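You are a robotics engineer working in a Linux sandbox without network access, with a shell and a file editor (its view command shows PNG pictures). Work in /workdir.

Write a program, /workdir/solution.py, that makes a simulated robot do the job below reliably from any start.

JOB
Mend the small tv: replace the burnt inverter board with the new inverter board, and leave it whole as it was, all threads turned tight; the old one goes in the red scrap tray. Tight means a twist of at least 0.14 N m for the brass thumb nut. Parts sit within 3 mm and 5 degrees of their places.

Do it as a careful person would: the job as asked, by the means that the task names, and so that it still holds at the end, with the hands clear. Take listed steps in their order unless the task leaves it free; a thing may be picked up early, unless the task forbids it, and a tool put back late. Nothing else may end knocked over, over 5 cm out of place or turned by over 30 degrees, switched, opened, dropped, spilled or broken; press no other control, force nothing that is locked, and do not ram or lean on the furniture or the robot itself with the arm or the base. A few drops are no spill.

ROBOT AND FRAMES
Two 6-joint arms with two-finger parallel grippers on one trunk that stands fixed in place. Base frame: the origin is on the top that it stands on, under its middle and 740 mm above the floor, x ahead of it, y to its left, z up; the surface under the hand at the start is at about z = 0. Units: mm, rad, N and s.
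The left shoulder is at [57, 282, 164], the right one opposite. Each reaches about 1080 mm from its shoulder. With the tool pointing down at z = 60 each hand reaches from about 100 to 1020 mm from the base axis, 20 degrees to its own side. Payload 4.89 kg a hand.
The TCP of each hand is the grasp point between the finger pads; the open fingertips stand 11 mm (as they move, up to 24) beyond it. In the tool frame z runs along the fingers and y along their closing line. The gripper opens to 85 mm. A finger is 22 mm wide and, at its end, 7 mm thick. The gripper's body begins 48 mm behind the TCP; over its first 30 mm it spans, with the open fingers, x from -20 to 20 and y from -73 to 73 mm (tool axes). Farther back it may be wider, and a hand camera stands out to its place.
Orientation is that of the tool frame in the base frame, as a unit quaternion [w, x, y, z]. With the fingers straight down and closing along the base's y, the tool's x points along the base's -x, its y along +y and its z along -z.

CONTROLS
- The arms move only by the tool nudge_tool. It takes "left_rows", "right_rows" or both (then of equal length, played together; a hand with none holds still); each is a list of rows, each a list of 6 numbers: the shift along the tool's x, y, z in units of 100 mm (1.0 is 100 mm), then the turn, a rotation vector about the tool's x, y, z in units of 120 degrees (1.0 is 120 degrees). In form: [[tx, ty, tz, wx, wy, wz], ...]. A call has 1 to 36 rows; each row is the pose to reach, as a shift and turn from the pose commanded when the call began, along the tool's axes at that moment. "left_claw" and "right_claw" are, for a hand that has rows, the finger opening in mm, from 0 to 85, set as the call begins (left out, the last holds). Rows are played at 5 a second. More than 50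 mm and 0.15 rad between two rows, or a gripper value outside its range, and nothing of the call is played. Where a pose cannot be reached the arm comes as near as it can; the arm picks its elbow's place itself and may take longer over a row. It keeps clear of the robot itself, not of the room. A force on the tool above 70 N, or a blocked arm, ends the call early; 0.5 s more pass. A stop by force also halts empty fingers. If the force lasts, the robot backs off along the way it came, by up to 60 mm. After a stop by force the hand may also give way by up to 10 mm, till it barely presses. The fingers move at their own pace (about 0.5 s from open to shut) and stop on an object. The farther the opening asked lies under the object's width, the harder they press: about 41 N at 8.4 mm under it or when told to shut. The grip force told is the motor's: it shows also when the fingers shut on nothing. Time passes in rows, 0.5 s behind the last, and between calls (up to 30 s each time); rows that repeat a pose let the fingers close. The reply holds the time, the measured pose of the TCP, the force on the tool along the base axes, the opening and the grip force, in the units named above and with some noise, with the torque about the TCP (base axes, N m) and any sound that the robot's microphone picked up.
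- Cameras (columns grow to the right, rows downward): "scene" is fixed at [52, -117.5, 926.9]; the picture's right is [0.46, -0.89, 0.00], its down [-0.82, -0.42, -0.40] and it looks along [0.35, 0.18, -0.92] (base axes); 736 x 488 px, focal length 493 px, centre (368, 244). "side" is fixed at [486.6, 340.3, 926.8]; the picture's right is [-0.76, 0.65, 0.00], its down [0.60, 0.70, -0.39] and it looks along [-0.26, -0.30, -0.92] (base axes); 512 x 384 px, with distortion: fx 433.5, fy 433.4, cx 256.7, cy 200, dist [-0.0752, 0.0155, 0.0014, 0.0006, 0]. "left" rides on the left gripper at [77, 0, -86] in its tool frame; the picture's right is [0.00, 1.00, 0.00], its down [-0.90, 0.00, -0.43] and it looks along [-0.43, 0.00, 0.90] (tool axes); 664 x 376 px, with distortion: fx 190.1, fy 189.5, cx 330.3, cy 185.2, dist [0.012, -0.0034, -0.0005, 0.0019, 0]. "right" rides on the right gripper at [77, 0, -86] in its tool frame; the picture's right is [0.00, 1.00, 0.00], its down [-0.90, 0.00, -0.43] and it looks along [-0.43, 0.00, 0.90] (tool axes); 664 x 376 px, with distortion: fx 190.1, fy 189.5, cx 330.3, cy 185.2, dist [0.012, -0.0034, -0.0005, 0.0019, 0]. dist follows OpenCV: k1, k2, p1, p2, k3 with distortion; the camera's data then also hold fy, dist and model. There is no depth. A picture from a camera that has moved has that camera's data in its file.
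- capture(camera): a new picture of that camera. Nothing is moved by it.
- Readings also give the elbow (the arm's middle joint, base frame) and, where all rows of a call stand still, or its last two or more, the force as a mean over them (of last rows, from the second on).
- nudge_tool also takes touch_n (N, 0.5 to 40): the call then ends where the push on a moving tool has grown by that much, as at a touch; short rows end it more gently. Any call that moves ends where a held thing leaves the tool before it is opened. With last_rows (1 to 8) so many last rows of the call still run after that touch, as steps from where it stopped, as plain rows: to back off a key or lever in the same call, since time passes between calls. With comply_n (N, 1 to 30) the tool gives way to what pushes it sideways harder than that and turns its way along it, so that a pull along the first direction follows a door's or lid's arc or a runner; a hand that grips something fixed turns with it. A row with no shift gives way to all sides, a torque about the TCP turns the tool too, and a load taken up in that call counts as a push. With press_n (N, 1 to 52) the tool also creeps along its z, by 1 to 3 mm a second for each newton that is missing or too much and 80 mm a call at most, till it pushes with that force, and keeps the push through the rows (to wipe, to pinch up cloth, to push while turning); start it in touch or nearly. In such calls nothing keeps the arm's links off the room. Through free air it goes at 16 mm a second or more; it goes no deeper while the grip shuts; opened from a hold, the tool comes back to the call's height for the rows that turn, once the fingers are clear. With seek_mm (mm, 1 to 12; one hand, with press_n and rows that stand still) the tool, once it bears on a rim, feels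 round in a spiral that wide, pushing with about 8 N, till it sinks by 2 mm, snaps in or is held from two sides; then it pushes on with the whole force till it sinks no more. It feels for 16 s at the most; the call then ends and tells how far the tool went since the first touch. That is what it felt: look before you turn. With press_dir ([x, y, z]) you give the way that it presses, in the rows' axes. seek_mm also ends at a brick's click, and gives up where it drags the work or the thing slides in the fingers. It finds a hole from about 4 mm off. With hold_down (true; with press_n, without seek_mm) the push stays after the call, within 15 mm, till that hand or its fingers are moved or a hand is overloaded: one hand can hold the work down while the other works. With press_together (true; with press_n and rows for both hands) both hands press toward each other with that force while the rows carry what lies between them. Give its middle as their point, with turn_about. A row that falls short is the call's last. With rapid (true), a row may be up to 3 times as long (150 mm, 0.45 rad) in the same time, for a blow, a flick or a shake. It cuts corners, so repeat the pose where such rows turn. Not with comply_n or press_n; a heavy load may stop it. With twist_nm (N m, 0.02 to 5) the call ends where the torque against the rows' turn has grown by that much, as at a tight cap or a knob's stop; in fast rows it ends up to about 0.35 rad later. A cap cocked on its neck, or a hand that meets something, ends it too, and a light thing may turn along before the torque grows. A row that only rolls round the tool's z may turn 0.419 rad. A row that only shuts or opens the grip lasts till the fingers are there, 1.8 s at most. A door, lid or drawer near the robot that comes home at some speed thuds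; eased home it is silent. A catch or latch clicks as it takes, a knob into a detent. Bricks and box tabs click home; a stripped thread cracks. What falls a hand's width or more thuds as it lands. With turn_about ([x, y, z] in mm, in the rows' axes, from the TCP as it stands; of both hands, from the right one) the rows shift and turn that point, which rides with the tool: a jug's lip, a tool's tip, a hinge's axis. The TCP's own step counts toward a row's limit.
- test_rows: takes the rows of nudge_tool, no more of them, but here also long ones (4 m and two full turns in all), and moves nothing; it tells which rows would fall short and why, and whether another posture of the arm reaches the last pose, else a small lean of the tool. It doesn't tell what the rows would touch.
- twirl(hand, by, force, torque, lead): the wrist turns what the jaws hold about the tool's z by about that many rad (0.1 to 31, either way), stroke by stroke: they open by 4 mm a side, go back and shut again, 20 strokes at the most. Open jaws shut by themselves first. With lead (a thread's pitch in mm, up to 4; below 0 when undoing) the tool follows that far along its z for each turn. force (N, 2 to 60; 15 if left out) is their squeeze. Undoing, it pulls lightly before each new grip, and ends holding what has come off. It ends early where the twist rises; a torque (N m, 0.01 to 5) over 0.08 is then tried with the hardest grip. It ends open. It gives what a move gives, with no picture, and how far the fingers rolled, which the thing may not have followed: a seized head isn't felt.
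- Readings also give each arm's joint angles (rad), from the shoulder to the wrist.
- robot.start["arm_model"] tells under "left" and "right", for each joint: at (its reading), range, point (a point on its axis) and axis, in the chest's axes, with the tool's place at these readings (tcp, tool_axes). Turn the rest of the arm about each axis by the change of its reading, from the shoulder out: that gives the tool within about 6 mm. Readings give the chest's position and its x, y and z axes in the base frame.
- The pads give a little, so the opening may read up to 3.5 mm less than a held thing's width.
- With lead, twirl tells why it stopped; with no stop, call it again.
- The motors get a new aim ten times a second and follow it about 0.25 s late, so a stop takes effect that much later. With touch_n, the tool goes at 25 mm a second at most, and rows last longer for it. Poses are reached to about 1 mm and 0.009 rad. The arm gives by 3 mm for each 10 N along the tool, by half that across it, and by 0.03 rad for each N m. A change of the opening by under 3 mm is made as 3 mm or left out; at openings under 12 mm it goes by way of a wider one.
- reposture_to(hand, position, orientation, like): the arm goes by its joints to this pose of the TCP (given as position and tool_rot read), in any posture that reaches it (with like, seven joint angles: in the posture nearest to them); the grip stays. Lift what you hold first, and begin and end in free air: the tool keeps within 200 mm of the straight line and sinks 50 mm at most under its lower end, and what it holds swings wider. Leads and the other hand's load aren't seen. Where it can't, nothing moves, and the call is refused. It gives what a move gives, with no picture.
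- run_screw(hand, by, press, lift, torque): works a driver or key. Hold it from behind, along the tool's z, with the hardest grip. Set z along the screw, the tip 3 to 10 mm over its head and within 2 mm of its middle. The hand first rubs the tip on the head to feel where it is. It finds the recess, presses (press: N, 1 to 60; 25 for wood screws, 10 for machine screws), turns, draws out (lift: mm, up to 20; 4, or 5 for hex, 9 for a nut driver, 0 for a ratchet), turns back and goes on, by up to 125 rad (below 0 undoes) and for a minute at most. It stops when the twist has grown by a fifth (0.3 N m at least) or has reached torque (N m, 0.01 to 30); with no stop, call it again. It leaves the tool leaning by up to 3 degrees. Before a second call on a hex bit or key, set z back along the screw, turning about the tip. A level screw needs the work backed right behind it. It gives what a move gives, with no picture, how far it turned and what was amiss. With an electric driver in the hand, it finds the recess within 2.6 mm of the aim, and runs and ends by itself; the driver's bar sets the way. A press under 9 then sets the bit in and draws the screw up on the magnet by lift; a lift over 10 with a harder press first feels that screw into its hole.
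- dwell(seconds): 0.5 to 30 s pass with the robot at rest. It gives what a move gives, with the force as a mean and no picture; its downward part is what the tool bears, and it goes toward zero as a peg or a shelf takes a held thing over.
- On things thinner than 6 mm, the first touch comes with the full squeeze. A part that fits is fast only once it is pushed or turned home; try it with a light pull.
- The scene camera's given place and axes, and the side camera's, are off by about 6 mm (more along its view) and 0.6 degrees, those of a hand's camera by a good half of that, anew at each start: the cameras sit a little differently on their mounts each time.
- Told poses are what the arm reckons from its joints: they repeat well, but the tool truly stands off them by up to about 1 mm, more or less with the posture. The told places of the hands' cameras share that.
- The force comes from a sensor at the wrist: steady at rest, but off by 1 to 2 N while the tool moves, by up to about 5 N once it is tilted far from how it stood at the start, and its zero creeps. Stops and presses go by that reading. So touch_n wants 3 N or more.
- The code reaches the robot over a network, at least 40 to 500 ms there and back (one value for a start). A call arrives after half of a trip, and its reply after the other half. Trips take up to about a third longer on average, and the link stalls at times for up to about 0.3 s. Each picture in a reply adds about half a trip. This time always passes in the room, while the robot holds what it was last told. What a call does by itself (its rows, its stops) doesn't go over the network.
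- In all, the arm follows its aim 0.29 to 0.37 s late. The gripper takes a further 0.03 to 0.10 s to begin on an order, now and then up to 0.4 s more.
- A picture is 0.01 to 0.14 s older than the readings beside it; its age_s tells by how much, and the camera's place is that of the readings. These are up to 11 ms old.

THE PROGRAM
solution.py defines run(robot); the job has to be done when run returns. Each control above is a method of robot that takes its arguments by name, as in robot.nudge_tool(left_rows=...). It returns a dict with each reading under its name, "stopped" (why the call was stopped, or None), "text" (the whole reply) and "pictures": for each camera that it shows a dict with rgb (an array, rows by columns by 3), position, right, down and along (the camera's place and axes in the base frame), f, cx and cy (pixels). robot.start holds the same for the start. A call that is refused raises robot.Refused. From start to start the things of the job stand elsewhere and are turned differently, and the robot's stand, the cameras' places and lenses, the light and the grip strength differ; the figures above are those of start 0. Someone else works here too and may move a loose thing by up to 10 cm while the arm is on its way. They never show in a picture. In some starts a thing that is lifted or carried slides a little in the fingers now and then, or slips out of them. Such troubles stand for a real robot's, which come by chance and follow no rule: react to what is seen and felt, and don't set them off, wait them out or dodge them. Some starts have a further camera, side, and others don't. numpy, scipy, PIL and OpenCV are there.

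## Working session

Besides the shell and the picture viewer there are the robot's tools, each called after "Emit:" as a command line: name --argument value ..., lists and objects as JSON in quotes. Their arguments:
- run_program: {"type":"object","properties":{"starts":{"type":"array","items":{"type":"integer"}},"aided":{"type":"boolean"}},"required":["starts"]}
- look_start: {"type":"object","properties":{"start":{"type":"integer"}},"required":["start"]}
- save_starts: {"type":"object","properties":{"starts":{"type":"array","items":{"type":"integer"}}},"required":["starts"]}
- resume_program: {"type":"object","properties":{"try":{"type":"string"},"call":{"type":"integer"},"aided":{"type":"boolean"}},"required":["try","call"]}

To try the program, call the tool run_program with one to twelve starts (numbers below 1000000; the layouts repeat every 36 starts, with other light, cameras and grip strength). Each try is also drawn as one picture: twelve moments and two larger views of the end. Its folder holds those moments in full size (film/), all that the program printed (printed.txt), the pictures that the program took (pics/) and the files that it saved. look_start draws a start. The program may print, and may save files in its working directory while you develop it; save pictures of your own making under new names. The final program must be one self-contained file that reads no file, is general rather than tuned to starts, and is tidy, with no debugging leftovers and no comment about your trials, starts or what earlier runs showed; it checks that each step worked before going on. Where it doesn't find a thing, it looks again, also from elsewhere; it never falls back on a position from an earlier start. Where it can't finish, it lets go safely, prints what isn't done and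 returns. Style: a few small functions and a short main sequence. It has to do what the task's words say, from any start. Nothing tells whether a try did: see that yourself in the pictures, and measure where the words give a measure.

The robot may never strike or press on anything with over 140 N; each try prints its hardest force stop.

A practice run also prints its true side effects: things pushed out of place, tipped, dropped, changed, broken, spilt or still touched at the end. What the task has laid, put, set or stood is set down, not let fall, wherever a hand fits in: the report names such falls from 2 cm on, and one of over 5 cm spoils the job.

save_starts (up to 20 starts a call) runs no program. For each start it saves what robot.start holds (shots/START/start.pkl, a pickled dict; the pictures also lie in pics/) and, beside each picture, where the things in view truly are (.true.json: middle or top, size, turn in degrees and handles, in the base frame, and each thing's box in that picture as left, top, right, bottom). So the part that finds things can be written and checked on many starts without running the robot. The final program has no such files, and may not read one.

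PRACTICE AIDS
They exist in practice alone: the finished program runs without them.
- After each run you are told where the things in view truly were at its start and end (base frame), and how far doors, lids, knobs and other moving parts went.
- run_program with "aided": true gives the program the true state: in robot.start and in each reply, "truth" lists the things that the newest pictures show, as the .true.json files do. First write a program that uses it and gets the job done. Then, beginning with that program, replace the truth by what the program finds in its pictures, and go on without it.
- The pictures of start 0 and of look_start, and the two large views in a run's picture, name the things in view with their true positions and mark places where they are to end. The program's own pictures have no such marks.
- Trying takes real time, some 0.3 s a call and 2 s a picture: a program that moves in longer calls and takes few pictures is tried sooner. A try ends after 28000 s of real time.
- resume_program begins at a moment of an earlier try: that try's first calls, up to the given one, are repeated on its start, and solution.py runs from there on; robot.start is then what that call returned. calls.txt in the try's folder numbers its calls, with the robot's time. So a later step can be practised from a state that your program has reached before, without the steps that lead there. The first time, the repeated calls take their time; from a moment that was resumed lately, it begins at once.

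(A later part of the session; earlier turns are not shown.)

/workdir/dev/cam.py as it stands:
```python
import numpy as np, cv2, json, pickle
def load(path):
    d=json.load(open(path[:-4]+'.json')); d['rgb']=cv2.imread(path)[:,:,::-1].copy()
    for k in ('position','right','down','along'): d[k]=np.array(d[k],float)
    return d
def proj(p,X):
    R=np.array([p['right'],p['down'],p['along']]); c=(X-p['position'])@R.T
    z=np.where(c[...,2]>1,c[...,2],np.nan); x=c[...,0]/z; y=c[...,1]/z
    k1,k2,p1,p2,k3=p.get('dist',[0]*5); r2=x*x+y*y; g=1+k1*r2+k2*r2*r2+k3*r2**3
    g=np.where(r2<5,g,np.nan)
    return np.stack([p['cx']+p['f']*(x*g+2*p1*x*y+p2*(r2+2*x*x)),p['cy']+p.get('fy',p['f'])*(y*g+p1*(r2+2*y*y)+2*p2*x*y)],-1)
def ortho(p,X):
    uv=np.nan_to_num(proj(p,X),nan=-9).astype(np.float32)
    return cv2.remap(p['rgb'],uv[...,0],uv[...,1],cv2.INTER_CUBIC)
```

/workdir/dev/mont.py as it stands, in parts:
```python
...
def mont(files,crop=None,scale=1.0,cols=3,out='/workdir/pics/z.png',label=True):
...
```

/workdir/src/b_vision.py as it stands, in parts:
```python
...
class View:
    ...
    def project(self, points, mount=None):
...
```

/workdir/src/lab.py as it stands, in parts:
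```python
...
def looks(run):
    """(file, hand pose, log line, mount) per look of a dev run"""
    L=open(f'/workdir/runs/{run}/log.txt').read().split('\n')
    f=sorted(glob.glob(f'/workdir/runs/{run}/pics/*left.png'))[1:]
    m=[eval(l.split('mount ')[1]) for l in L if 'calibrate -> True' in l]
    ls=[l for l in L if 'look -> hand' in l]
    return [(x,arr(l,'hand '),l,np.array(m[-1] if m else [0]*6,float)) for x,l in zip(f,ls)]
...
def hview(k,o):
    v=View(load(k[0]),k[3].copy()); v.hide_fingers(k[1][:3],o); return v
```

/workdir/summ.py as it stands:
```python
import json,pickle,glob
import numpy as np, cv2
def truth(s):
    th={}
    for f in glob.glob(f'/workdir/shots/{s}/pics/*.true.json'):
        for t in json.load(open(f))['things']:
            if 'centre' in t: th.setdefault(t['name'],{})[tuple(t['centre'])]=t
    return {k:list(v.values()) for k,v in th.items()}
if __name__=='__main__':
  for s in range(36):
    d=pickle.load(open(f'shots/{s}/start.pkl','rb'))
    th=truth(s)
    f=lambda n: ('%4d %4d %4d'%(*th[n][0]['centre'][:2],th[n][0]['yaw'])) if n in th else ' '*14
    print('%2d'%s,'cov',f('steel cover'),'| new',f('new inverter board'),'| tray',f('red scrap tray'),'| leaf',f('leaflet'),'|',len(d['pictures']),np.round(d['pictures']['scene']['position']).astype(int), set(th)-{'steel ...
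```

```bash
cd /workdir/src; for f in mk.sh guard.py dev.py dev3.py dev4.py ev.sh brief.sh lab.py; do echo "#### $f"; cat $f; done; ls ../runs
```

```text
#### mk.sh
#!/bin/sh
cd /workdir/src
if [ "$1" = final ]; then cat a_head.py b_vision.py c_motion.py d_things.py e_job.py | sed -e :a -e '/^\n*$/{$d;N;ba' -e '}' > ../solution.py
else cat a_head.py b_vision.py c_motion.py d_things.py e_job.py guard.py dev.py $1 > ../solution.py; fi
python3 -c "import ast;ast.parse(open('/workdir/solution.py').read())" && wc -l ../solution.py
#### guard.py

import time, pickle
np.set_printoptions(suppress=True, precision=1, linewidth=200)
class Guard:
    def __init__(s,robot,calls=900,secs=2400):
        s._r=robot; s.start=robot.start; s.Refused=robot.Refused; s._c=calls; s._t=time.time(); s._s=secs; s._n=0; s.spent={}; s.truth={}; s.last=robot.start; s.note(robot.start)
    def note(s,r):
        seen={}
        for t in r.get('truth',[]):
            if 'centre' in t: seen.setdefault(t['name'],[]).append(t)
        s.truth.update(seen); s.seen=seen
    def __getattr__(s,name):
        def f(**kw):
            s._n+=1
            if s._n>s._c or time.time()-s._t>s._s: raise SystemExit('budget')
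            t=time.time(); r=getattr(s._r,name)(**kw); a=s.spent.setdefault(name,[0,0.]); a[0]+=1; a[1]+=time.time()-t
            if name=='capture': s.note(r)
            if 'clock' in r: s.last=r
            s.reply=r
            return r
        return f
    def report(s): print('real',round(time.time()-s._t),{k:(v[0],round(v[1])) for k,v in s.spent.items()})
#### dev.py
LOG=open('log.txt','w')
G=[None]; DEPTH=[0]; B=[None]
def log(*a): print(f"[{G[0]._n:3d} {G[0].last['clock']:6.1f}]"+'  '*DEPTH[0],*a,file=LOG,flush=True)
NAMES={'TV':'small television','scrap tray':'red scrap tray','burnt board':'burnt inverter board','new board':'new inverter board','insulating frame':'insulating frame','steel cover':'steel cover','thumb nut':'brass thumb nut'}
def show(a):
    if isinstance(a,Thing): return a.name+str(a.pose)
    if isinstance(a,Grasp): return 'G'+str(a.hand)
    if isinstance(a,View): return 'view'
    if isinstance(a,(tuple,list)): return ' '.join(map(show,a))
    return getattr(a,'__name__',None) or str(a)
def true(th,p=None):
    ts=G[0].seen.get(NAMES[th.name],[]); p=th.pose if p is None else p
    if not ts or p is None: return ''
    t=min(ts,key=lambda t:np.linalg.norm(np.array(t['centre'][:2])-p[:2]))
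    return f"true {[round(x) for x in t['centre']]} {t['yaw']:.0f} tilt {t['tilt']}"
def trace(cls,name,post=None,pre=True):
    f=getattr(cls,name,None)
    if f is None: return
    @functools.wraps(f)
    def g(self,*a,**k):
        if pre: log(name,*map(show,a),k or ''); DEPTH[0]+=1
        try: r=f(self,*a,**k)
        except Exception as e:
            if not hasattr(e,'told'): log('!!',name,type(e).__name__,e); e.told=1
            raise
        finally:
            if pre: DEPTH[0]-=1
        if post: log(name,'->',post(self,r,*a,**k))
        return r
    setattr(cls,name,g)
for n in ('prepare','find'): trace(Scene,n)
for n in ('bring','pick','put','recover','tighten','unscrew','fasten','turn_up'): trace(Bench,n)
trace(Scene,'calibrate',lambda s,r:f'{r} mount {np.round(s.hand.mount,2).tolist()}')
def seen_post(th,r,vs,*a):
    return f'{th.name} {r} '+('' if r is None else f'agree {[round(float(agreement(th.shape,v,r)),2) for v in vs]} ')+true(th,r)
trace(Thing,'seen_as_before',seen_post,False); trace(Thing,'examined',seen_post,False)
trace(Nut,'examined',lambda th,r,vs,a:f'{th.name} toppled {th.toppled} {r} views {len(vs)} {true(th,r)}',False)
trace(Nut,'seen_in_hand',lambda th,r,v,e:f'{th.name} {r} moved {np.r_[compose(inverse(e),r)]} {true(th,r)}',False)
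_plain=plain_face
def plain_face(*a):
    r=_plain(*a)
    if not r: log('not plain')
    return r
_reach=Hand.can_reach; MISS=[0]
def can_reach(s,t):
    r=_reach(s,t)
    if not r and abs(t[4])>40: log('X no reach',t,f'wrist {wrist(t):.0f}',G[0].reply['text'][:150].replace('\n',' '))
    return r
Hand.can_reach=can_reach
trace(Thing,'seen_in_hand',lambda th,r,v,e:f'{th.name} {r} moved {np.r_[compose(inverse(e),r)]} agree {agreement(th.shape,v,r):.2f} {"NONE" if r is e else ""} {true(th,r)}',False)
trace(Hand,'look',lambda s,r:f'hand {s.pose} open {s.opening}',False)
trace(Bench,'choose_grasp',lambda s,r,*a:show(r),False)
trace(Bench,'hover',lambda s,r,*a:show(r),False)
trace(Bench,'come_down_on',lambda s,r,*a:f'{r:.1f} at {s.hand.pose}',False)
trace(Bench,'lower',lambda s,r,*a:f'{r:.1f} at {s.hand.pose} F {G[0].last["left_force"]}',False)
trace(Bench,'is_down',lambda s,r,*a:f'{r} {TOUCH[0]}',False)
TOUCH=[None]
trace(Hand,'grip',lambda s,r,o:f'{o} {s.opening}',False)
trace(Hand,'twirl',lambda s,r,**k:f'{k} rolled {r} at {s.pose} open {s.opening} {s.stopped[:90]}',False)
_init=Hand.nudge
def _nudge(s,*a,**k):
    try: r=_init(s,*a,**k)
    except Trouble: log('SLIP',s.pose,s.opening,s.stopped[:80]); raise
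    if "row's line" in s.stopped: TOUCH[0]=s.pose
    if not r and ("row's line" not in s.stopped or k.get('touch_n')==10) or 'seek_mm' in k: log('nudge',k,s.pose,' | '.join(l for l in G[0].reply['text'].split('\n') if not l.startswith(('left_','right_','chest','clock')))[:400])
    return r
Hand.nudge=_nudge
_binit=Bench.__init__
def binit(s,r): _binit(s,r); B[0]=s
Bench.__init__=binit
_run=run
def run(robot):
    g=G[0]=Guard(robot,2500,3300)
    try: _run(g)
    except SystemExit as e: print('EXIT',e)
    except Exception:
        import traceback; traceback.print_exc(file=LOG); print(traceback.format_exc()[-600:])
    print('clock',g.last['clock'],'real',round(time.time()-g._t))
#### dev3.py
# practice only: let parts fall on purpose, to exercise the recovery
RNG=[None]; PLAN=[None]; DONE=set(); CHANCE=0.6
_pick=Bench.pick
@functools.wraps(_pick)
def pick(s,thing,grasp):
    if RNG[0] is None: RNG[0]=np.random.default_rng(int(abs(s.tv.pose[:2]).sum()*1000))
    key=(id(thing),s.new.pose[2]>30)
    PLAN[0]=None
    if key not in DONE:
        DONE.add(key)
        if RNG[0].random()<CHANCE: PLAN[0]=[RNG[0].choice(['lift','travel','travel','travel','travel']),RNG[0].uniform(.1,1)]
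    return _pick(s,thing,grasp)
Bench.pick=pick
_follow=Hand.follow
def follow(s,path,step=45,**k):
    kind='lift' if k.get('touch_n')==12 else 'travel' if not k.get('touch_n') else ''
    if not (s.load and PLAN[0] and PLAN[0][0]==kind): return _follow(s,path,step,**k)
    p=spaced([s.aim,*path],step,8); n=max(1,int(len(p)*PLAN[0][1])); PLAN[0]=None; w=s.load
    _follow(s,p[:n],step,**k)
    s.load=0; s.nudge(p[n:n+2] if len(p)>n else [s.aim],w+5); s.nudge([s.aim]*2,w-10)
    log('DROP',kind,B[0].held.name,s.pose,'in TV frame',compose(inverse(B[0].tv.pose),s.pose)[:4])
    raise Trouble('dropped on purpose')
Hand.follow=follow
#### dev4.py
# practice only: let one nut fall on purpose, then fasten it again
def steps(b):
    def toss():
        rng=np.random.default_rng(int(abs(b.tv.pose[:2]).sum()*1000)); nut=b.nuts[rng.integers(2)]
        for i in range(4):
            g,_=b.choose_grasp(nut,b.aside); b.pick(nut,g)
            b.hand.travel(compose(b.tv.pose,pose(np.sign(nut.seat[0])*rng.uniform(60,92),rng.uniform(0,10),108))*(1,1,1,0,0,0)+pose(yaw=b.hand.aim[3]))
            b.hand.set_opening(28); b.hand.set_opening(14); log('DROP')
            b.recover(nut)
            if nut.toppled or tilt(nut.pose)>5: break
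        b.persist(nut,b.fasten)
    return [('prepare',b.prepare),('toss',toss)]
#### ev.sh
#!/bin/sh
# events of runs
for r in "$@"; do echo "== $r"; sed 's/  */ /g' /workdir/runs/$r/log.txt | grep -E "${P:-DROP|SLIP|!!|examined|Traceback|Error}" | cut -c1-${W:-150} | head -${N:-14}; done
#### brief.sh
#!/bin/sh
# brief.sh run from to
sed 's/  */ /g; s/stopped in row \([0-9]*\) (left hand): the force on the tool changed.*/TOUCH/; s/clock: .*left_joint angles[^|]*|//' /workdir/runs/$1/log.txt | awk -v a=${2:-0} -v b=${3:-9999} '{n=$0; sub(/^\[ */,"",n); n=n+0; if(n>=a&&n<=b) print}' | grep -v "look -> hand\|\] X \|best_fit none\|!! \(bring\|fasten\)" | cut -c1-${W:-230}
#### lab.py
import sys,glob,ast,re,time,pickle
sys.path.insert(0,'/workdir/dev'); sys.path.insert(0,'/workdir')
import os
for part in ('a_head','b_vision','c_motion','d_things'):
    if os.path.exists(f'/workdir/src/{part}.py'): exec(open(f'/workdir/src/{part}.py').read())
from cam import load; from mont import mont
from summ import truth
np.set_printoptions(suppress=True,precision=2,linewidth=170)
def pics(run):
    """pictures of an x1 run: tag, opening, hand pose, truth, file"""
    f=sorted(glob.glob(f'/workdir/runs/{run}/pics/*left.png'))[1:]; out=[]
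    for l,x in zip([l for l in open(f'/workdir/runs/{run}/log.txt') if l.startswith('PIC')],f):
        m=re.match(r'PIC \d+ (\S+) (\S+) (\[.*?\]) (.*)',l); out.append((m[1],float(m[2]),np.array(eval(m[3])),eval(m[4]),x))
    return out
def draw(v,items,scale=3,crop=None,mask=False):
    im=v.picture['rgb'][:,:,::-1].copy()
    if mask: im[v.clear==0]=im[v.clear==0]//2+np.uint8([60,0,60])
    im=cv2.resize(im,None,fx=scale,fy=scale,interpolation=cv2.INTER_CUBIC)
    for shape,p in items:
        px=v.project(placed(p,v.outline(shape,p))); _,_,st,off=v.edges(shape,p,2)
        for q,s,f in zip(px,st,off):
            cv2.circle(im,tuple(np.round(((q+.5)*scale-.5)*4).astype(int).tolist()),4,((255,255,0) if s>2.5 and abs(f)<.8 else (0,0,255)) if s==s else (255,0,255),-1,cv2.LINE_AA,2)
    if crop: im=im[int(crop[1]*scale):int(crop[3]*scale),int(crop[0]*scale):int(crop[2]*scale)]
    return im

def looks(run):
    """(file, hand pose, log line, mount) per look of a dev run"""
    L=open(f'/workdir/runs/{run}/log.txt').read().split('\n')
    f=sorted(glob.glob(f'/workdir/runs/{run}/pics/*left.png'))[1:]
    m=[eval(l.split('mount ')[1]) for l in L if 'calibrate -> True' in l]
    ls=[l for l in L if 'look -> hand' in l]
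    return [(x,arr(l,'hand '),l,np.array(m[-1] if m else [0]*6,float)) for x,l in zip(f,ls)]
def arr(l,key):
    return np.array(re.search(re.escape(key)+r'\[(.*?)\]',l)[1].replace(',',' ').split(),float)
def hview(k,o):
    v=View(load(k[0]),k[3].copy()); v.hide_fingers(k[1][:3],o); return v
003_start0
004_start0
005_start0
006_start0
007_start0
008_start0
009_start1
009_start11
009_start25
009_start35
009_start4
009_start9
010_start0
011_start0
012_start0
013_start0
014_start0
015_start0
016_start20
016_start21
016_start24
016_start4
017_start20
018_start0
018_start21
018_start25
019_start36
019_start37
019_start38
019_start39
019_start40
019_start41
019_start42
019_start43
020_start44
020_start45
020_start46
020_start47
020_start48
020_start49
020_start50
020_start51
020_start52
020_start53
020_start54
020_start55
```

```bash
cd /workdir/src; ./mk.sh dev4.py; tail -15 ../solution.py
```

```text
1220 ../solution.py
    except Exception:
        import traceback; traceback.print_exc(file=LOG); print(traceback.format_exc()[-600:])
    print('clock',g.last['clock'],'real',round(time.time()-g._t))
# practice only: let one nut fall on purpose, then fasten it again
def steps(b):
    def toss():
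        rng=np.random.default_rng(int(abs(b.tv.pose[:2]).sum()*1000)); nut=b.nuts[rng.integers(2)]
        for i in range(4):
            g,_=b.choose_grasp(nut,b.aside); b.pick(nut,g)
            b.hand.travel(compose(b.tv.pose,pose(np.sign(nut.seat[0])*rng.uniform(60,92),rng.uniform(0,10),108))*(1,1,1,0,0,0)+pose(yaw=b.hand.aim[3]))
            b.hand.set_opening(28); b.hand.set_opening(14); log('DROP')
            b.recover(nut)
            if nut.toppled or tilt(nut.pose)>5: break
        b.persist(nut,b.fasten)
    return [('prepare',b.prepare),('toss',toss)]
```

Emit:
run_program --starts '[56,57,58,59,60,61,62,63]' --aided true

```text
start 56: the program ran to its end; ended at 303 s after 109 calls; force stops 0; side effects: none; picture: runs/021_start56/film.png
truly, at the start (base frame, mm): small television middle [294.0, 19.0, 32.0], turned -29.0 degrees; new inverter board middle [187.0, 432.0, 7.0], turned 52.0 degrees; insulating frame middle [270.0, -25.0, 46.0], turned -29.0 degrees; steel cover middle [270.0, -25.0, 59.0], turned -29.0 degrees; brass thumb nut middle [224.0, 0.0, 61.0], turned -29.0 degrees; brass thumb nut middle [315.0, -50.0, 61.0], turned -29.0 degrees; burnt inverter board middle [270.0, -25.0, 44.0], turned -29.0 degrees; red scrap tray top [416.0, 415.0, 4.0], turned -97.0 degrees; leaflet middle [623.0, 101.0, 133.0], turned -87.0 degrees; red scrap tray middle [416.0, 415.0, 13.0], turned -97.0 degrees
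truly, at the end (base frame, mm): small television middle [293.0, 19.0, 32.0], turned -29.0 degrees; new inverter board middle [187.0, 432.0, 7.0], turned 52.0 degrees; insulating frame middle [269.0, -24.0, 46.0], turned -29.0 degrees; steel cover middle [269.0, -24.0, 59.0], turned -29.0 degrees; brass thumb nut middle [210.0, 15.0, 42.0], turned 64.0 degrees; brass thumb nut middle [314.0, -50.0, 61.0], turned -29.0 degrees; burnt inverter board middle [269.0, -24.0, 44.0], turned -29.0 degrees; red scrap tray top [416.0, 415.0, 4.0], turned -97.0 degrees; leaflet middle [623.0, 101.0, 133.0], turned -87.0 degrees
Stopped: there is no room to set a toppled thumb nut upright. Not done: toss.
clock 302.6 real 376

start 57: the program ran to its end; ended at 713 s after 720 calls; force stops 0; side effects: none; picture: runs/021_start57/film.png
truly, at the start (base frame, mm): small television middle [263.0, -116.0, 32.0], turned -44.0 degrees; new inverter board middle [144.0, 291.0, 7.0], turned 6.0 degrees; insulating frame middle [229.0, -152.0, 46.0], turned -44.0 degrees; steel cover middle [229.0, -152.0, 59.0], turned -44.0 degrees; brass thumb nut middle [191.0, -116.0, 61.0], turned -44.0 degrees; brass thumb nut middle [266.0, -188.0, 61.0], turned -44.0 degrees; red scrap tray top [424.0, 225.0, 4.0], turned -89.0 degrees; leaflet middle [604.0, 16.0, 133.0], turned -90.0 degrees; red scrap tray middle [424.0, 225.0, 13.0], turned -89.0 degrees
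truly, at the end (base frame, mm): small television middle [263.0, -116.0, 32.0], turned -44.0 degrees; new inverter board middle [144.0, 291.0, 7.0], turned 6.0 degrees; insulating frame middle [228.0, -152.0, 46.0], turned -43.0 degrees; steel cover middle [228.0, -152.0, 59.0], turned -43.0 degrees; brass thumb nut middle [190.0, -116.0, 61.0], turned -44.0 degrees; brass thumb nut middle [287.0, -207.0, 42.0], turned 96.0 degrees; burnt inverter board middle [228.0, -152.0, 44.0], turned -43.0 degrees; red scrap tray top [424.0, 225.0, 4.0], turned -89.0 degrees; leaflet middle [604.0, 16.0, 133.0], turned -90.0 degrees
Stopped: the fingers met something above the thumb nut. Not done: toss.
clock 712.9 real 711

start 58: the program ran to its end; ended at 307 s after 174 calls; force stops 0; side effects: none; picture: runs/021_start58/film.png
truly, at the start (base frame, mm): small television middle [252.0, -180.0, 32.0], turned -106.0 degrees; new inverter board middle [116.0, 146.0, 7.0], turned 95.0 degrees; insulating frame middle [204.0, -167.0, 46.0], turned -106.0 degrees; steel cover middle [204.0, -167.0, 59.0], turned -106.0 degrees; brass thumb nut middle [218.0, -117.0, 61.0], turned -106.0 degrees; brass thumb nut middle [189.0, -217.0, 61.0], turned -106.0 degrees; burnt inverter board middle [204.0, -167.0, 44.0], turned -106.0 degrees; red scrap tray top [366.0, 147.0, 4.0], turned -72.0 degrees; leaflet middle [568.0, -15.0, 133.0], turned -90.0 degrees; red scrap tray middle [366.0, 147.0, 13.0], turned -72.0 degrees
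truly, at the end (base frame, mm): small television middle [251.0, -180.0, 32.0], turned -106.0 degrees; new inverter board middle [116.0, 146.0, 7.0], turned 95.0 degrees; insulating frame middle [203.0, -166.0, 46.0], turned -106.0 degrees; steel cover middle [203.0, -166.0, 59.0], turned -106.0 degrees; brass thumb nut middle [264.0, -88.0, 37.0], turned 0.0 degrees; brass thumb nut middle [189.0, -216.0, 61.0], turned -106.0 degrees; burnt inverter board middle [203.0, -166.0, 44.0], turned -106.0 degrees; red scrap tray top [366.0, 147.0, 4.0], turned -72.0 degrees; leaflet middle [568.0, -15.0, 133.0], turned -90.0 degrees; red scrap tray middle [366.0, 147.0, 13.0], turned -72.0 degrees
Stopped: there is no room to set a toppled thumb nut upright. Not done: toss.
clock 306.8 real 384

start 59: the program ran to its end; ended at 592 s after 156 calls; force stops 0; side effects: none; picture: runs/021_start59/film.png
truly, at the start (base frame, mm): small television middle [291.0, 40.0, 32.0], turned -98.0 degrees; new inverter board middle [145.0, 284.0, 7.0], turned -12.0 degrees; insulating frame middle [241.0, 47.0, 46.0], turned -98.0 degrees; steel cover middle [241.0, 47.0, 59.0], turned -98.0 degrees; brass thumb nut middle [249.0, 99.0, 61.0], turned -98.0 degrees; brass thumb nut middle [234.0, -4.0, 61.0], turned -98.0 degrees; burnt inverter board middle [241.0, 47.0, 44.0], turned -98.0 degrees; red scrap tray top [322.0, 456.0, 4.0], turned -63.0 degrees; leaflet middle [577.0, 34.0, 133.0], turned -94.0 degrees; red scrap tray middle [322.0, 456.0, 13.0], turned -63.0 degrees
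truly, at the end (base frame, mm): small television middle [290.0, 41.0, 32.0], turned -98.0 degrees; new inverter board middle [145.0, 284.0, 7.0], turned -12.0 degrees; insulating frame middle [240.0, 48.0, 46.0], turned -98.0 degrees; steel cover middle [240.0, 48.0, 59.0], turned -98.0 degrees; brass thumb nut middle [248.0, 99.0, 61.0], turned -98.0 degrees; brass thumb nut middle [233.0, -4.0, 61.0], turned -53.0 degrees; red scrap tray top [322.0, 456.0, 4.0], turned -63.0 degrees; leaflet middle [577.0, 34.0, 133.0], turned -94.0 degrees
The TV is mended.
clock 592.4 real 609

start 60: the program ran to its end; ended at 415 s after 141 calls; force stops 0; side effects: none; picture: runs/021_start60/film.png
truly, at the start (base frame, mm): small television middle [240.0, -89.0, 32.0], turned -87.0 degrees; new inverter board middle [44.0, 85.0, 7.0], turned 180.0 degrees; insulating frame middle [190.0, -92.0, 46.0], turned -87.0 degrees; steel cover middle [190.0, -92.0, 59.0], turned -87.0 degrees; brass thumb nut middle [187.0, -40.0, 61.0], turned -87.0 degrees; brass thumb nut middle [193.0, -144.0, 61.0], turned -87.0 degrees; red scrap tray top [331.0, 243.0, 4.0], turned -96.0 degrees; leaflet middle [586.0, 10.0, 133.0], turned -99.0 degrees; red scrap tray middle [331.0, 243.0, 13.0], turned -96.0 degrees
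truly, at the end (base frame, mm): small television middle [240.0, -88.0, 32.0], turned -87.0 degrees; new inverter board middle [44.0, 85.0, 7.0], turned 180.0 degrees; insulating frame middle [190.0, -91.0, 46.0], turned -87.0 degrees; steel cover middle [190.0, -91.0, 59.0], turned -87.0 degrees; brass thumb nut middle [187.0, -39.0, 61.0], turned -87.0 degrees; brass thumb nut middle [200.0, -188.0, 37.0], turned -100.0 degrees; burnt inverter board middle [190.0, -91.0, 44.0], turned -87.0 degrees; red scrap tray top [331.0, 243.0, 4.0], turned -96.0 degrees
Stopped: there is no room to set a toppled thumb nut upright. Not done: toss.
clock 415.2 real 432

start 61: the program ran to its end; ended at 311 s after 76 calls; force stops 0; side effects: none; picture: runs/021_start61/film.png
truly, at the start (base frame, mm): small television middle [245.0, -128.0, 32.0], turned -90.0 degrees; new inverter board middle [170.0, 206.0, 7.0], turned -167.0 degrees; insulating frame middle [195.0, -128.0, 46.0], turned -90.0 degrees; steel cover middle [195.0, -128.0, 59.0], turned -90.0 degrees; brass thumb nut middle [195.0, -76.0, 61.0], turned -90.0 degrees; brass thumb nut middle [195.0, -180.0, 61.0], turned -90.0 degrees; red scrap tray top [392.0, 251.0, 4.0], turned -92.0 degrees; leaflet middle [578.0, -54.0, 133.0], turned -90.0 degrees; red scrap tray middle [392.0, 251.0, 13.0], turned -92.0 degrees
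truly, at the end (base frame, mm): small television middle [244.0, -128.0, 32.0], turned -91.0 degrees; new inverter board middle [170.0, 206.0, 7.0], turned -167.0 degrees; insulating frame middle [194.0, -127.0, 46.0], turned -91.0 degrees; steel cover middle [194.0, -127.0, 59.0], turned -91.0 degrees; brass thumb nut middle [195.0, -75.0, 61.0], turned -90.0 degrees; brass thumb nut middle [197.0, -203.0, 37.0], turned 92.0 degrees; burnt inverter board middle [194.0, -127.0, 44.0], turned -91.0 degrees; red scrap tray top [392.0, 251.0, 4.0], turned -92.0 degrees; leaflet middle [578.0, -54.0, 133.0], turned -90.0 degrees
Stopped: there is no room to set a toppled thumb nut upright. Not done: toss.
clock 311.3 real 364

start 62: the program ran to its end; ended at 624 s after 169 calls; force stops 0; side effects: none; picture: runs/021_start62/film.png
truly, at the start (base frame, mm): small television middle [286.0, -115.0, 32.0], turned -138.0 degrees; new inverter board middle [94.0, 189.0, 7.0], turned 106.0 degrees; insulating frame middle [253.0, -78.0, 46.0], turned -138.0 degrees; steel cover middle [253.0, -78.0, 59.0], turned -138.0 degrees; brass thumb nut middle [292.0, -43.0, 61.0], turned -138.0 degrees; brass thumb nut middle [214.0, -113.0, 61.0], turned -138.0 degrees; burnt inverter board middle [253.0, -78.0, 44.0], turned -138.0 degrees; red scrap tray top [364.0, 286.0, 4.0], turned -124.0 degrees; leaflet middle [605.0, -28.0, 133.0], turned -93.0 degrees; red scrap tray middle [364.0, 286.0, 13.0], turned -124.0 degrees
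truly, at the end (base frame, mm): small television middle [285.0, -114.0, 32.0], turned -138.0 degrees; new inverter board middle [94.0, 189.0, 7.0], turned 106.0 degrees; insulating frame middle [252.0, -77.0, 46.0], turned -138.0 degrees; steel cover middle [252.0, -77.0, 59.0], turned -138.0 degrees; brass thumb nut middle [290.0, -42.0, 61.0], turned -136.0 degrees; brass thumb nut middle [213.0, -112.0, 61.0], turned -138.0 degrees; burnt inverter board middle [252.0, -77.0, 44.0], turned -138.0 degrees; red scrap tray top [364.0, 286.0, 4.0], turned -124.0 degrees; leaflet middle [605.0, -28.0, 133.0], turned -93.0 degrees; red scrap tray middle [364.0, 286.0, 13.0], turned -124.0 degrees
The TV is mended.
clock 623.4 real 625

start 63: the program ran to its end; ended at 710 s after 191 calls; force stops 0; side effects: none; picture: runs/021_start63/film.png
truly, at the start (base frame, mm): small television middle [291.0, -170.0, 32.0], turned -60.0 degrees; new inverter board middle [235.0, 118.0, 7.0], turned 156.0 degrees; insulating frame middle [248.0, -195.0, 46.0], turned -60.0 degrees; steel cover middle [248.0, -195.0, 59.0], turned -60.0 degrees; brass thumb nut middle [222.0, -150.0, 61.0], turned -60.0 degrees; brass thumb nut middle [274.0, -240.0, 61.0], turned -60.0 degrees; red scrap tray top [290.0, 354.0, 4.0], turned -116.0 degrees; leaflet middle [611.0, -74.0, 133.0], turned -93.0 degrees
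truly, at the end (base frame, mm): small television middle [291.0, -170.0, 32.0], turned -60.0 degrees; new inverter board middle [235.0, 118.0, 7.0], turned 156.0 degrees; insulating frame middle [247.0, -195.0, 46.0], turned -60.0 degrees; steel cover middle [247.0, -195.0, 59.0], turned -60.0 degrees; brass thumb nut middle [221.0, -150.0, 61.0], turned -60.0 degrees; brass thumb nut middle [273.0, -240.0, 61.0], turned -69.0 degrees; red scrap tray top [290.0, 354.0, 4.0], turned -116.0 degrees; leaflet middle [611.0, -74.0, 133.0], turned -93.0 degrees
The TV is mended.
clock 709.5 real 742
```

```bash
cd /workdir/src; for s in 56 58 60 61; do echo "== $s"; ./brief.sh 021_start$s 30 | tail -22; grep "X no reach" ../runs/021_start$s/log.txt | head -4; grep -c "X no reach" ../runs/021_start$s/log.txt; done
```

```text
== 56
[ 35 68.4] calibrate -> True mount [0.45, -1.15, 4.84, -0.19, 0.04, 0.01]
[ 35 68.4] seen_as_before -> scrap tray [415.8 414.8 0. -97.7 0. 0. ] agree [0.96, 0.07, 0.0, 0.63] 
[ 35 68.4] seen_as_before -> new board [188.2 432.6 0. 51.9 0. 0. ] agree [0.89, 0.0, 0.72, 0.77] true [187, 432, 7] 52 tilt 0
[ 37 68.4] choose_grasp -> G[ 0. 0. 25.7 0. 0. 0. ] aside
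[ 37 68.4] pick thumb nut[224.8 1. 54.8 -29.5 0. 0. ] G[ 0. 0. 25.7 0. 0. 0. ] 
[ 39 78.7] seen_as_before -> TV [269.9 -24.7 0. -29.5 0. 0. ] agree [0.92] true [294, 19, 32] -29 tilt 0
[ 41 82.3] come_down_on -> 0.1 at [224.6 1.3 80.4 -29.5 0.1 -0.1]
[ 41 82.3] unscrew 
[ 42 146.7] twirl -> {'by': -20, 'lead': -0.8, 'force': 35} rolled 14.835 at [223.8 0.7 82.4 100.4 0.3 0. ] open 33.9 
[ 43 221.2] twirl -> {'by': -20, 'lead': -0.8, 'force': 35} rolled 15.708 at [223.6 0.9 84. 100.6 -0.1 -0.7] open 33.9 
[ 44 266.3] twirl -> {'by': -20, 'lead': -0.8, 'force': 35} rolled 9.425 at [223.8 1. 90. 100.3 -0.4 -0.4] open 22.1 it has come off its thread and is still held
[ 45 267.2] grip -> 22 22.1
[ 49 272.2] DROP
[ 49 272.2] recover thumb nut[224.7 0.9 54.8 -29.5 0. 0. ] 
[ 51 274.1] find thumb nut[211.1 15.4 82.1 100.3 -0.1 -0.1] 
[ 63 293.3] examined -> thumb nut toppled 90 [208.9 16. 32.8 149.2 0. 0. ] views 3 true [210, 15, 42] 64 tilt 90
[ 63 293.3] fasten thumb nut[208.9 16. 32.8 149.2 0. 0. ] 
[ 63 293.3] turn_up thumb nut[208.9 16. 32.8 149.2 0. 0. ] 
[108 293.3] !! turn_up DeadEnd there is no room to set a toppled thumb nut upright
[ 65  293.3]     X no reach [291.  241.   24.8 -43.4 -41.    0. ] wrist -31 left hand would fall short: row 5, 6, 7, 8, 9, 10, 11, 12 (row 5: the arm would meet the robot's body; short by 26.0 mm and 0.384 rad; no clear postur
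[ 66  293.3]     X no reach [289.9 242.1  26.1 136.6  41.    0. ] wrist 148 left hand would fall short: row 10, 11, 12, 13, 14, 15, 16, 17 (row 10: the arm would meet the robot's body; short by 16.0 mm and 0.873 rad; no clear 
[ 68  293.3]     X no reach [314.2 304.   24.8 -60.  -41.   -0. ] wrist -63 left hand would fall short: row 5, 6, 7, 8, 9, 10, 11, 12 (row 5: the arm would meet the robot's body; short by 7.0 mm and 0.07 rad; no clear posture 
[ 69  293.3]     X no reach [313.5 305.3  26.1 120.   41.    0. ] wrist 117 left hand would fall short: row 11, 12, 13, 14, 15, 16, 17 (row 11: the arm would meet the robot's body; short by 25.0 mm and 1.065 rad; no clear post
30
== 58
[ 35 74.5] calibrate -> True mount [0.49, -0.93, 5.29, 0.18, -0.08, 0.01]
[ 35 74.5] seen_as_before -> scrap tray [368.2 148.4 0. 107.9 0. 0. ] agree [0.87, 0.83, 0.8, 0.96] true [366, 147, 13] -72 tilt 0
[ 35 74.5] seen_as_before -> new board [118.6 147.3 0. 95.1 0. 0. ] agree [0.85, 0.45, 0.96, 0.93] true [116, 146, 7] 95 tilt 0
[ 37 74.5] choose_grasp -> G[ 0. 0. 25.7 0. 0. 0. ] aside
[ 37 74.5] pick thumb nut[ 219.6 -116.6 54.8 -105.8 0. 0. ] G[ 0. 0. 25.7 0. 0. 0. ] 
[ 39 85.1] seen_as_before -> TV [ 205.4 -166.3 0. -105.9 0. 0. ] agree [0.92] true [252, -180, 32] -106 tilt 0
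[ 41 88.8] come_down_on -> 0.1 at [ 219.9 -116.1 80.5 -106.1 0.1 -0.1]
[ 41 88.8] unscrew 
[ 42 155.7] twirl -> {'by': -20, 'lead': -0.8, 'force': 35} rolled 16.057 at [ 218.1 -115.8 82.2 94.1 -0.4 -0.4] open 33.9 
[ 43 218.8] twirl -> {'by': -20, 'lead': -0.8, 'force': 35} rolled 12.566 at [ 218.1 -116.2 83.5 94.1 -0.6 0.5] open 33.9 
[ 44 264.6] twirl -> {'by': -20, 'lead': -0.8, 'force': 35} rolled 9.425 at [ 217.8 -116. 89.3 94.3 -0.3 0.6] open 21.9 it has come off its thread and is still held
[ 45 265.5] grip -> 22 21.9
[ 49 270.5] DROP
[ 49 270.5] recover thumb nut[ 219.6 -116.3 54.8 -105.9 0. 0. ] 
[ 51 272.4] find thumb nut[ 227.5 -109.2 82.1 94.3 -0.1 -0.1] 
[ 63 292.4] not plain
[ 63 292.4] examined -> thumb nut toppled 180 [265.9 -88.1 30.3 105.1 0. 0. ] views 3 true [264, -88, 37] 0 tilt 180
[ 63 292.4] fasten thumb nut[ 265.9 -88.1 30.3 -105.9 0. 0. ] 
[ 63 292.4] turn_up thumb nut[ 265.9 -88.1 30.3 -105.9 0. 0. ] 
[173 292.4] !! turn_up DeadEnd there is no room to set a toppled thumb nut upright
[ 65  292.4]     X no reach [206.6 192.5  23.1 -61.5 -41.   -0. ] wrist -32 left hand would fall short: row 4, 5, 6, 7, 8, 9, 10, 11 (row 4: the arm would meet the robot's body; short by 58.0 mm and 0.471 rad; no clear posture
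[ 66  292.4]     X no reach [211.4 183.5  25.4 118.5  41.    0. ] wrist 149 left hand would fall short: row 9, 10, 11, 12, 13, 14, 15 (row 9: the arm would meet the robot's body; short by 27.0 mm and 0.995 rad; no clear postur
[ 68  292.4]     X no reach [222.2 199.   23.1 -90.  -41.    0. ] wrist -64 left hand would fall short: row 4, 5, 6, 7, 8, 9, 10, 11 (row 4: the arm would meet the robot's body; short by 23.0 mm and 0.157 rad; no clear posture
[ 70  292.4]     X no reach [212.5 196.4  23.1 -60.  -41.   -0. ] wrist -32 left hand would fall short: row 4, 5, 6, 7, 8, 9, 10, 11 (row 4: the arm would meet the robot's body; short by 58.0 mm and 0.471 rad; no clear posture
66
== 60
[ 65 312.4] choose_grasp -> G[ 0. 0. 25.7 0. 0. 0. ] aside
[ 65 312.4] pick thumb nut[ 201.8 -171. 30.6 -87. 0. 0. ] G[ 0. 0. 25.7 0. 0. 0. ] 
[ 67 318.6] seen_as_before -> thumb nut [ 201.8 -171.2 30.6 -87. 0. 0. ] agree [1.0] true [203, -172, 37] 84 tilt 0
[ 69 324.2] come_down_on -> 0.1 at [ 201.6 -171.3 56.1 -86.8 0. -0.2]
[ 70 325.5] grip -> 22 23.1
[ 74 332.9] DROP
[ 74 332.9] recover thumb nut[ 201.8 -171.2 30.6 -87. 0. 0. ] 
[ 76 335.5] find thumb nut[ 196. -174.7 82. -86.8 0. -0.2] 
[ 88 356.4] examined -> thumb nut toppled 0 [ 169.8 -176. 30.3 0. 0. 0. ] views 3 true [171, -177, 37] 87 tilt 0
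[ 90 356.4] choose_grasp -> G[ 0. 0. 25.7 0. 0. 0. ] aside
[ 90 356.4] pick thumb nut[ 169.8 -176. 30.3 -87. 0. 0. ] G[ 0. 0. 25.7 0. 0. 0. ] 
[ 92 362.5] seen_as_before -> thumb nut [ 169.7 -176.2 30.3 -87. 0. 0. ] agree [0.96] true [171, -177, 37] 87 tilt 0
[ 94 368.0] come_down_on -> 0.1 at [ 170. -176.4 56. -87. 0. 0. ]
[ 95 369.4] grip -> 22 22.9
[ 99 377.2] DROP
[ 99 377.2] recover thumb nut[ 169.7 -176.2 30.3 -87. 0. 0. ] 
[101 379.7] find thumb nut[ 194.7 -151.3 82.2 -87. -0. 0.2] 
[113 401.1] not plain
[113 401.1] examined -> thumb nut toppled 180 [ 199.1 -187.9 30.8 136. 0. 0. ] views 3 true [200, -188, 37] -100 tilt 180
[113 401.1] fasten thumb nut[ 199.1 -187.9 30.8 -87. 0. 0. ] 
[113 401.1] turn_up thumb nut[ 199.1 -187.9 30.8 -87. 0. 0. ] 
[140 401.1] !! turn_up DeadEnd there is no room to set a toppled thumb nut upright
[115  401.1]     X no reach [344.  389.5  23.1 -11.9 -41.   -0. ] wrist -32 left hand would fall short: row 9, 10, 11, 12, 13, 14, 15, 16, 17 (row 9: the arm would meet the robot's body; short by 69.0 mm and 0.593 rad; no clea
[116  401.1]     X no reach [354.1 387.4  25.4 168.1  41.    0. ] wrist 149 left hand would fall short: row 13, 14, 15, 16, 17, 18, 19, 20, 21 (row 13: the arm would meet the robot's body; short by 15.0 mm and 0.419 rad; no cl
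[118  401.1]     X no reach [417.9 373.3  23.1 -18.5 -41.    0. ] wrist -32 left hand would fall short: row 9, 10, 11, 12, 13, 14, 15, 16, 17, 18 (row 9: the arm would meet the robot's body; short by 68.0 mm and 0.593 rad; ano
[119  401.1]     X no reach [427.6 370.   25.4 161.5  41.    0. ] wrist 149 left hand would fall short: row 13, 14, 15, 16, 17, 18, 19, 20, 21, 22 (row 13: the arm would meet the robot's body; short by 13.0 mm and 0.384 rad; a
18
== 61
[ 35 74.8] calibrate -> True mount [0.71, 4.95, -0.89, 0.18, -0.19, -0.06]
[ 35 74.8] seen_as_before -> scrap tray [391.3 251.5 0. 88.3 0. 0. ] agree [0.97, 0.94, 0.31, 0.66] true [392, 251, 13] -92 tilt 0
[ 35 74.8] seen_as_before -> new board [ 171.4 208.3 0. -167.1 0. 0. ] agree [0.58, 0.41, 0.74, 0.99] true [170, 206, 7] -167 tilt 0
[ 37 74.8] choose_grasp -> G[ 0. 0. 25.7 0. 0. 0. ] aside
[ 37 74.8] pick thumb nut[ 194.5 -179. 54.8 -90.4 0. 0. ] G[ 0. 0. 25.7 0. 0. 0. ] 
[ 39 85.5] seen_as_before -> TV [ 194.7 -127.1 0. -90.4 0. 0. ] agree [0.98] true [245, -128, 32] -90 tilt 0
[ 41 89.3] come_down_on -> 0.1 at [ 194.6 -179.4 80.6 -90.3 0.2 -0. ]
[ 41 89.3] unscrew 
[ 42 156.0] twirl -> {'by': -20, 'lead': -0.8, 'force': 35} rolled 15.708 at [ 194.3 -179.5 82.5 89.8 -0.2 -0.5] open 33.9 
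[ 43 232.8] twirl -> {'by': -20, 'lead': -0.8, 'force': 35} rolled 15.708 at [ 194. -179.2 84.4 89.5 -0.5 0.2] open 33.9 
[ 44 276.8] twirl -> {'by': -20, 'lead': -0.8, 'force': 35} rolled 9.425 at [ 194.2 -179.9 90. 89.5 -0.2 0.4] open 22.0 it has come off its thread and is still held
[ 45 277.8] grip -> 22 22.0
[ 49 282.9] DROP
[ 49 282.9] recover thumb nut[ 194.3 -179.1 54.8 -90.4 0. 0. ] 
[ 51 284.9] find thumb nut[ 197.1 -200.9 81.9 89.5 0.1 -0.1] 
[ 63 304.7] not plain
[ 63 304.7] examined -> thumb nut toppled 180 [ 197.7 -201.5 35.5 -154.2 0. 0. ] views 3 true [197, -203, 37] 92 tilt 0
[ 63 304.7] fasten thumb nut[ 197.7 -201.5 35.5 -90.2 0. 0. ] 
[ 63 304.7] turn_up thumb nut[ 197.7 -201.5 35.5 -90.2 0. 0. ] 
[ 75 304.7] !! turn_up DeadEnd there is no room to set a toppled thumb nut upright
[ 65  304.7]     X no reach [345.2 404.4  23.1  -8.9 -41.    0. ] wrist -32 left hand would fall short: row 9, 10, 11, 12, 13, 14, 15, 16, 17 (row 9: the arm would meet the robot's body; short by 72.0 mm and 0.611 rad; no clea
[ 66  304.7]     X no reach [355.4 402.8  25.4 171.1  41.    0. ] wrist 149 left hand would fall short: row 13, 14, 15, 16, 17, 18, 19, 20, 21 (row 13: the arm would meet the robot's body; short by 16.0 mm and 0.506 rad; no cl
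[ 68  304.7]     X no reach [345.5 411.9  23.1  -7.4 -41.    0. ] wrist -32 left hand would fall short: row 8, 9, 10, 11, 12, 13, 14, 15, 16, 17 (row 8: the arm would meet the robot's body; short by 4.0 mm and 0.035 rad; no cl
[ 69  304.7]     X no reach [355.7 410.5  25.4 172.6  41.    0. ] wrist 149 left hand would fall short: row 13, 14, 15, 16, 17, 18, 19, 20, 21 (row 13: the arm would meet the robot's body; short by 17.0 mm and 0.506 rad; no cl
8
```

```bash
cd /workdir/src; ./brief.sh 021_start57 45 140; echo; ./brief.sh 021_start59 45 | tail -45
```

```text
[ 45 280.4] grip -> 22 21.9
[ 49 286.0] DROP
[ 49 286.0] recover thumb nut[ 266.8 -188. 54.8 -43.6 0. 0. ] 
[ 51 288.1] find thumb nut[ 295.6 -206. 82.2 96.1 -0.2 -0.1] 
[ 63 307.9] examined -> thumb nut toppled 90 [ 289.8 -206.5 30.9 4.4 0. 0. ] views 3 true [287, -207, 42] 96 tilt 90
[ 63 307.9] fasten thumb nut[ 289.8 -206.5 30.9 4.4 0. 0. ] 
[ 63 307.9] turn_up thumb nut[ 289.8 -206.5 30.9 4.4 0. 0. ] 
[100 307.9] bring thumb nut[ 289.8 -206.5 30.9 4.4 0. 0. ] <lambda> 
[102 307.9] choose_grasp -> G[ -3.2 0. 27.8 180. 35. 0. ] <lambda>
[102 307.9] pick thumb nut[ 289.8 -206.5 30.9 4.4 0. 0. ] G[ -3.2 0. 27.8 180. 35. 0. ] 
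[105 319.8] !! come_down_on Trouble the fingers met something above the thumb nut
[105 319.8] recover thumb nut[ 289.8 -206.5 30.9 4.4 0. 0. ] 
[107 322.3] find thumb nut[ 289.8 -206.5 30.9 4.4 0. 0. ] 
[119 341.3] examined -> thumb nut toppled 90 [ 289.9 -206.3 31.1 3.4 0. 0. ] views 3 true [287, -207, 42] 96 tilt 90
[119 341.3] fasten thumb nut[ 289.9 -206.3 31.1 3.4 0. 0. ] 
[119 341.3] turn_up thumb nut[ 289.9 -206.3 31.1 3.4 0. 0. ] 

[ 68 283.7] bring thumb nut[264.3 -61.1 31.1 -98.4 0. 0. ] <lambda> 
[ 70 283.7] choose_grasp -> G[ 0. 0. 25.7 0. 0. 0. ] <lambda>
[ 70 283.7] pick thumb nut[264.3 -61.1 31.1 -98.4 0. 0. ] G[ 0. 0. 25.7 0. 0. 0. ] 
[ 73 294.0] come_down_on -> 0.1 at [264.8 -61.1 57.1 -98.4 0. 0.2]
[ 74 295.2] grip -> 22 22.8
[ 75 298.6] put thumb nut[264.3 -61.1 31.1 -98.4 0. 0. ] <lambda> 
[ 78 302.4] seen_in_hand -> thumb nut [ 281.4 -223.4 81.1 149.9 0.2 -0.1] moved [-0. -0. -0. 0. 0. 0.] true [282, -223, 87] 138 tilt 180
[ 78 302.4] hover -> [ 281.4 -223. 0. -210.2 0. 0. ]
[ 80 308.9] lower -> 1.1 at [ 281.7 -223. 26.9 150. -0.1 0. ] F [0.3, -1.2, 1.1]
[ 83 312.1] find thumb nut[ 281.7 -223. 0. 150. 0. 0. ] 
[ 95 332.5] not plain
[ 95 332.5] examined -> thumb nut toppled 180 [ 281.1 -222.4 0.1 116. 0. 0. ] views 3 true [282, -223, 7] 138 tilt 180
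[ 95 332.5] turn_up thumb nut[ 281.1 -222.4 0.1 -98. 0. 0. ] 
[ 97 332.5] pick thumb nut[ 281.1 -222.4 0. -23. 0. 0. ] G[ 9.2 0. 25.4 0. 41. 0. ] 
[100 345.4] come_down_on -> 0.1 at [ 289.7 -225.7 25.1 -23. 40.8 0.1]
[101 346.6] grip -> 22 22.8
[102 351.6] put thumb nut[ 281.1 -222.4 0. -23. 0. 0. ] <lambda> 
[105 354.8] seen_in_hand -> thumb nut [ 281.2 -222.5 85.3 -22.8 0.3 -0.1] moved [-0. 0. -0. -0. 0. -0.] true [280, -222, 97] 90 tilt 98
[105 354.8] hover -> [ 281.1 -222.4 0. -23. 0. 0. ]
[108 361.4] seen_in_hand -> thumb nut [ 281.4 -222.7 2.6 -22.8 0.3 -0. ] moved [-0. 0. -0. 0. 0. -0.] true [280, -222, 14] 90 tilt 99
[108 361.4] lower -> 2.6 at [ 263.6 -215.2 25.8 -22.7 -40.7 -0. ] F [1.1, 0.4, 2.9]
[111 364.9] find thumb nut[ 281.4 -222.7 0. -22.8 0. 0. ] 
[123 384.5] examined -> thumb nut toppled 0 [ 260.9 -218. -0.4 0. 0. 0. ] views 3 true [262, -218, 7] 19 tilt 0
[123 384.5] !! put Trouble the thumb nut did not stay at its place
[123 384.5] recover thumb nut[ 260.9 -218. -0.4 -98. 0. 0. ] 
[125 388.2] fasten thumb nut[ 260.9 -218. -0.4 -98. 0. 0. ] 
[125 388.2] bring thumb nut[ 260.9 -218. -0.4 -98. 0. 0. ] on_studs 
[127 388.2] choose_grasp -> G[ 0. 0. 25.7 0. 0. 0. ] on_studs
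[127 388.2] pick thumb nut[ 260.9 -218. -0.4 -98. 0. 0. ] G[ 0. 0. 25.7 0. 0. 0. ] 
[129 391.6] seen_as_before -> thumb nut [ 261.1 -218.1 -0.4 42. 0. 0. ] agree [0.85] true [262, -218, 7] 19 tilt 0
[131 398.2] come_down_on -> 0.3 at [ 261.7 -217.3 24.9 -97.9 0.2 0.1]
[132 399.4] grip -> 22 22.4
[133 404.4] put thumb nut[ 261.1 -218.1 -0.4 -98. 0. 0. ] on_studs 
[136 408.3] seen_in_hand -> thumb nut [233.5 -4.2 81.6 -98.3 0.1 0.1] moved [-0. 0. -0. 0. 0. -0.] true [234, -5, 89] 19 tilt 1
[136 408.3] seen_as_before -> TV [240.7 47.5 0. -98.5 0. 0. ] agree [0.97] true [290, 40, 32] -98 tilt 0
[136 408.3] hover -> [232.9 -3.9 59.6 -98.5 0. 0. ]
[138 412.2] lower -> 1.5 at [233. -3.6 87.1 -98.3 0.1 0.1] F [0.6, -0.5, -1.1]
[141 414.6] seen_as_before -> thumb nut [233.1 -3.3 59.6 -98.3 0. 0. ] agree [0.83] true [233, -4, 66] 18 tilt 0
[141 414.6] tighten thumb nut[233.1 -3.3 59.6 -98.3 0. 0. ] 
[143 416.2] seen_as_before -> TV [240.3 47.8 0. -98.6 0. 0. ] agree [0.97] true [290, 40, 32] -98 tilt 0
[145 420.0] come_down_on -> 0.1 at [232.6 -3.7 87.3 -98.8 0.1 0.1]
[147 483.0] twirl -> {'by': 16, 'lead': 0.8, 'force': 25, 'torque': 0.25} rolled 16.005 at [ 232.8 -4.1 84.1 -115. 0.4 -0.4] open 34.4 
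[149 547.0] twirl -> {'by': 16, 'lead': 0.8, 'force': 25, 'torque': 0.25} rolled 16.005 at [ 232.7 -4.3 82.2 -132.2 0.5 -1. ] open 34.4 
[151 583.9] twirl -> {'by': 16, 'lead': 0.8, 'force': 25, 'torque': 0.25} rolled 6.528 at [ 232.4 -4.4 81.2 -113.2 1.4 -0.5] open 34.4 the twist at the wrist rose to the torque asked for
[155 589.6] is_down -> True [ 232.4 -4.3 92.3 -113.2 1.4 -0.5]
```

```bash
cd /workdir/src; cat t22.py; cat ../dev/mont.py; ls ../runs/021_start61/pics | tail -8; grep "look -> " ../runs/021_start61/log.txt | tail -5
```

```text
from lab import *
import lab
out=pickle.load(open('nuts.pkl','rb'))
K=looks('020_start51'); ks=[k for k in K if abs(k[1][2]-170)<2 and np.linalg.norm(k[1][:2]-(300,-75))<5][:2]
out.append(('51',ks,np.array([297,-72,42.]),90,0))
for run,ks,c,t,yaw in out:
    vs=[hview(k,85) for k in ks]; n=Nut(0); t0=time.time(); lab.PL=None
    for v in vs: v.clear[np.linalg.norm(np.mgrid[:376,:664][::-1].transpose(1,2,0)-v.project(c),axis=2)>45]=0
    p=n.examined(vs,pose(*c)+pose(10,10))
    print(run[-2:],c,t,'->',n.toppled,p,f'{tilt(n.raw):.0f}',n.raw2 is not None and f'{tilt(n.raw2):.0f}',lab.PL is not None and lab.PL*100,[round(float(agreement(n.shape,v,p)),2) for v in vs] if p is not None and not n.toppled else '',round(time.time()-t0,1))
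import cv2,numpy as np,sys,glob
def mont(files,crop=None,scale=1.0,cols=3,out='/workdir/pics/z.png',label=True):
    ims=[]
    for f in files:
        im=cv2.imread(f) if isinstance(f,str) else f
        if crop: im=im[crop[1]:crop[3],crop[0]:crop[2]]
        im=cv2.resize(im,None,fx=scale,fy=scale,interpolation=cv2.INTER_CUBIC if scale>1 else cv2.INTER_AREA)
        if label and isinstance(f,str): cv2.putText(im,f.split('/')[-1][:-4],(4,14),0,0.5,(255,255,0),1)
        ims.append(im)
    h=max(i.shape[0] for i in ims); w=max(i.shape[1] for i in ims)
    ims=[cv2.copyMakeBorder(i,0,h-i.shape[0]+2,0,w-i.shape[1]+2,0) for i in ims]
    while len(ims)%cols: ims.append(ims[0]*0)
    cv2.imwrite(out,np.vstack([np.hstack(ims[i:i+cols]) for i in range(0,len(ims),cols)]))
065_left.json
065_left.png
069_left.json
069_left.png
072_left.json
072_left.png
075_left.json
075_left.png
[ 39   85.5]   look -> hand [ 194.  -179.4  108.1  -90.3    0.2   -0. ] open 32.9
[ 54  289.8]     look -> hand [ 202.3 -199.   170.2  -65.5   -0.1   -0.1] open 84.7
[ 57  293.5]     look -> hand [ 206.2 -213.5  107.9  -65.3   -0.1   -0.1] open 84.7
[ 60  297.5]     look -> hand [ 206.1 -213.5  107.4   54.2   -0.1   -0.1] open 84.7
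[ 63  304.7]     look -> hand [ 206.1 -213.6  108.   174.2   -0.     0. ] open 84.7
```

```bash
cd /workdir/src; cat > t26.py <<'E'
from lab import *
run=sys.argv[1]; c=np.array(eval(sys.argv[2]),float); idx=eval(sys.argv[3])
K=looks(run); ims=[]
for i in idx:
    v=hview(K[i],85); u=v.project(c).astype(int); print(K[i][2],u)
    im=cv2.imread(K[i][0]); im=cv2.copyMakeBorder(im,60,60,60,60,0); ims.append(im[u[1]:u[1]+120,u[0]:u[0]+120])
mont(ims,scale=4,cols=3)
E
python3 t26.py 021_start61 "(197,-203,37)" "(-3,-2,-1)"
```

```text
[ 57  293.5]     look -> hand [ 206.2 -213.5  107.9  -65.3   -0.1   -0.1] open 84.7 [325 170]
[ 60  297.5]     look -> hand [ 206.1 -213.5  107.4   54.2   -0.1   -0.1] open 84.7 [344 185]
[ 63  304.7]     look -> hand [ 206.1 -213.6  108.   174.2   -0.     0. ] open 84.7 [320 192]
```

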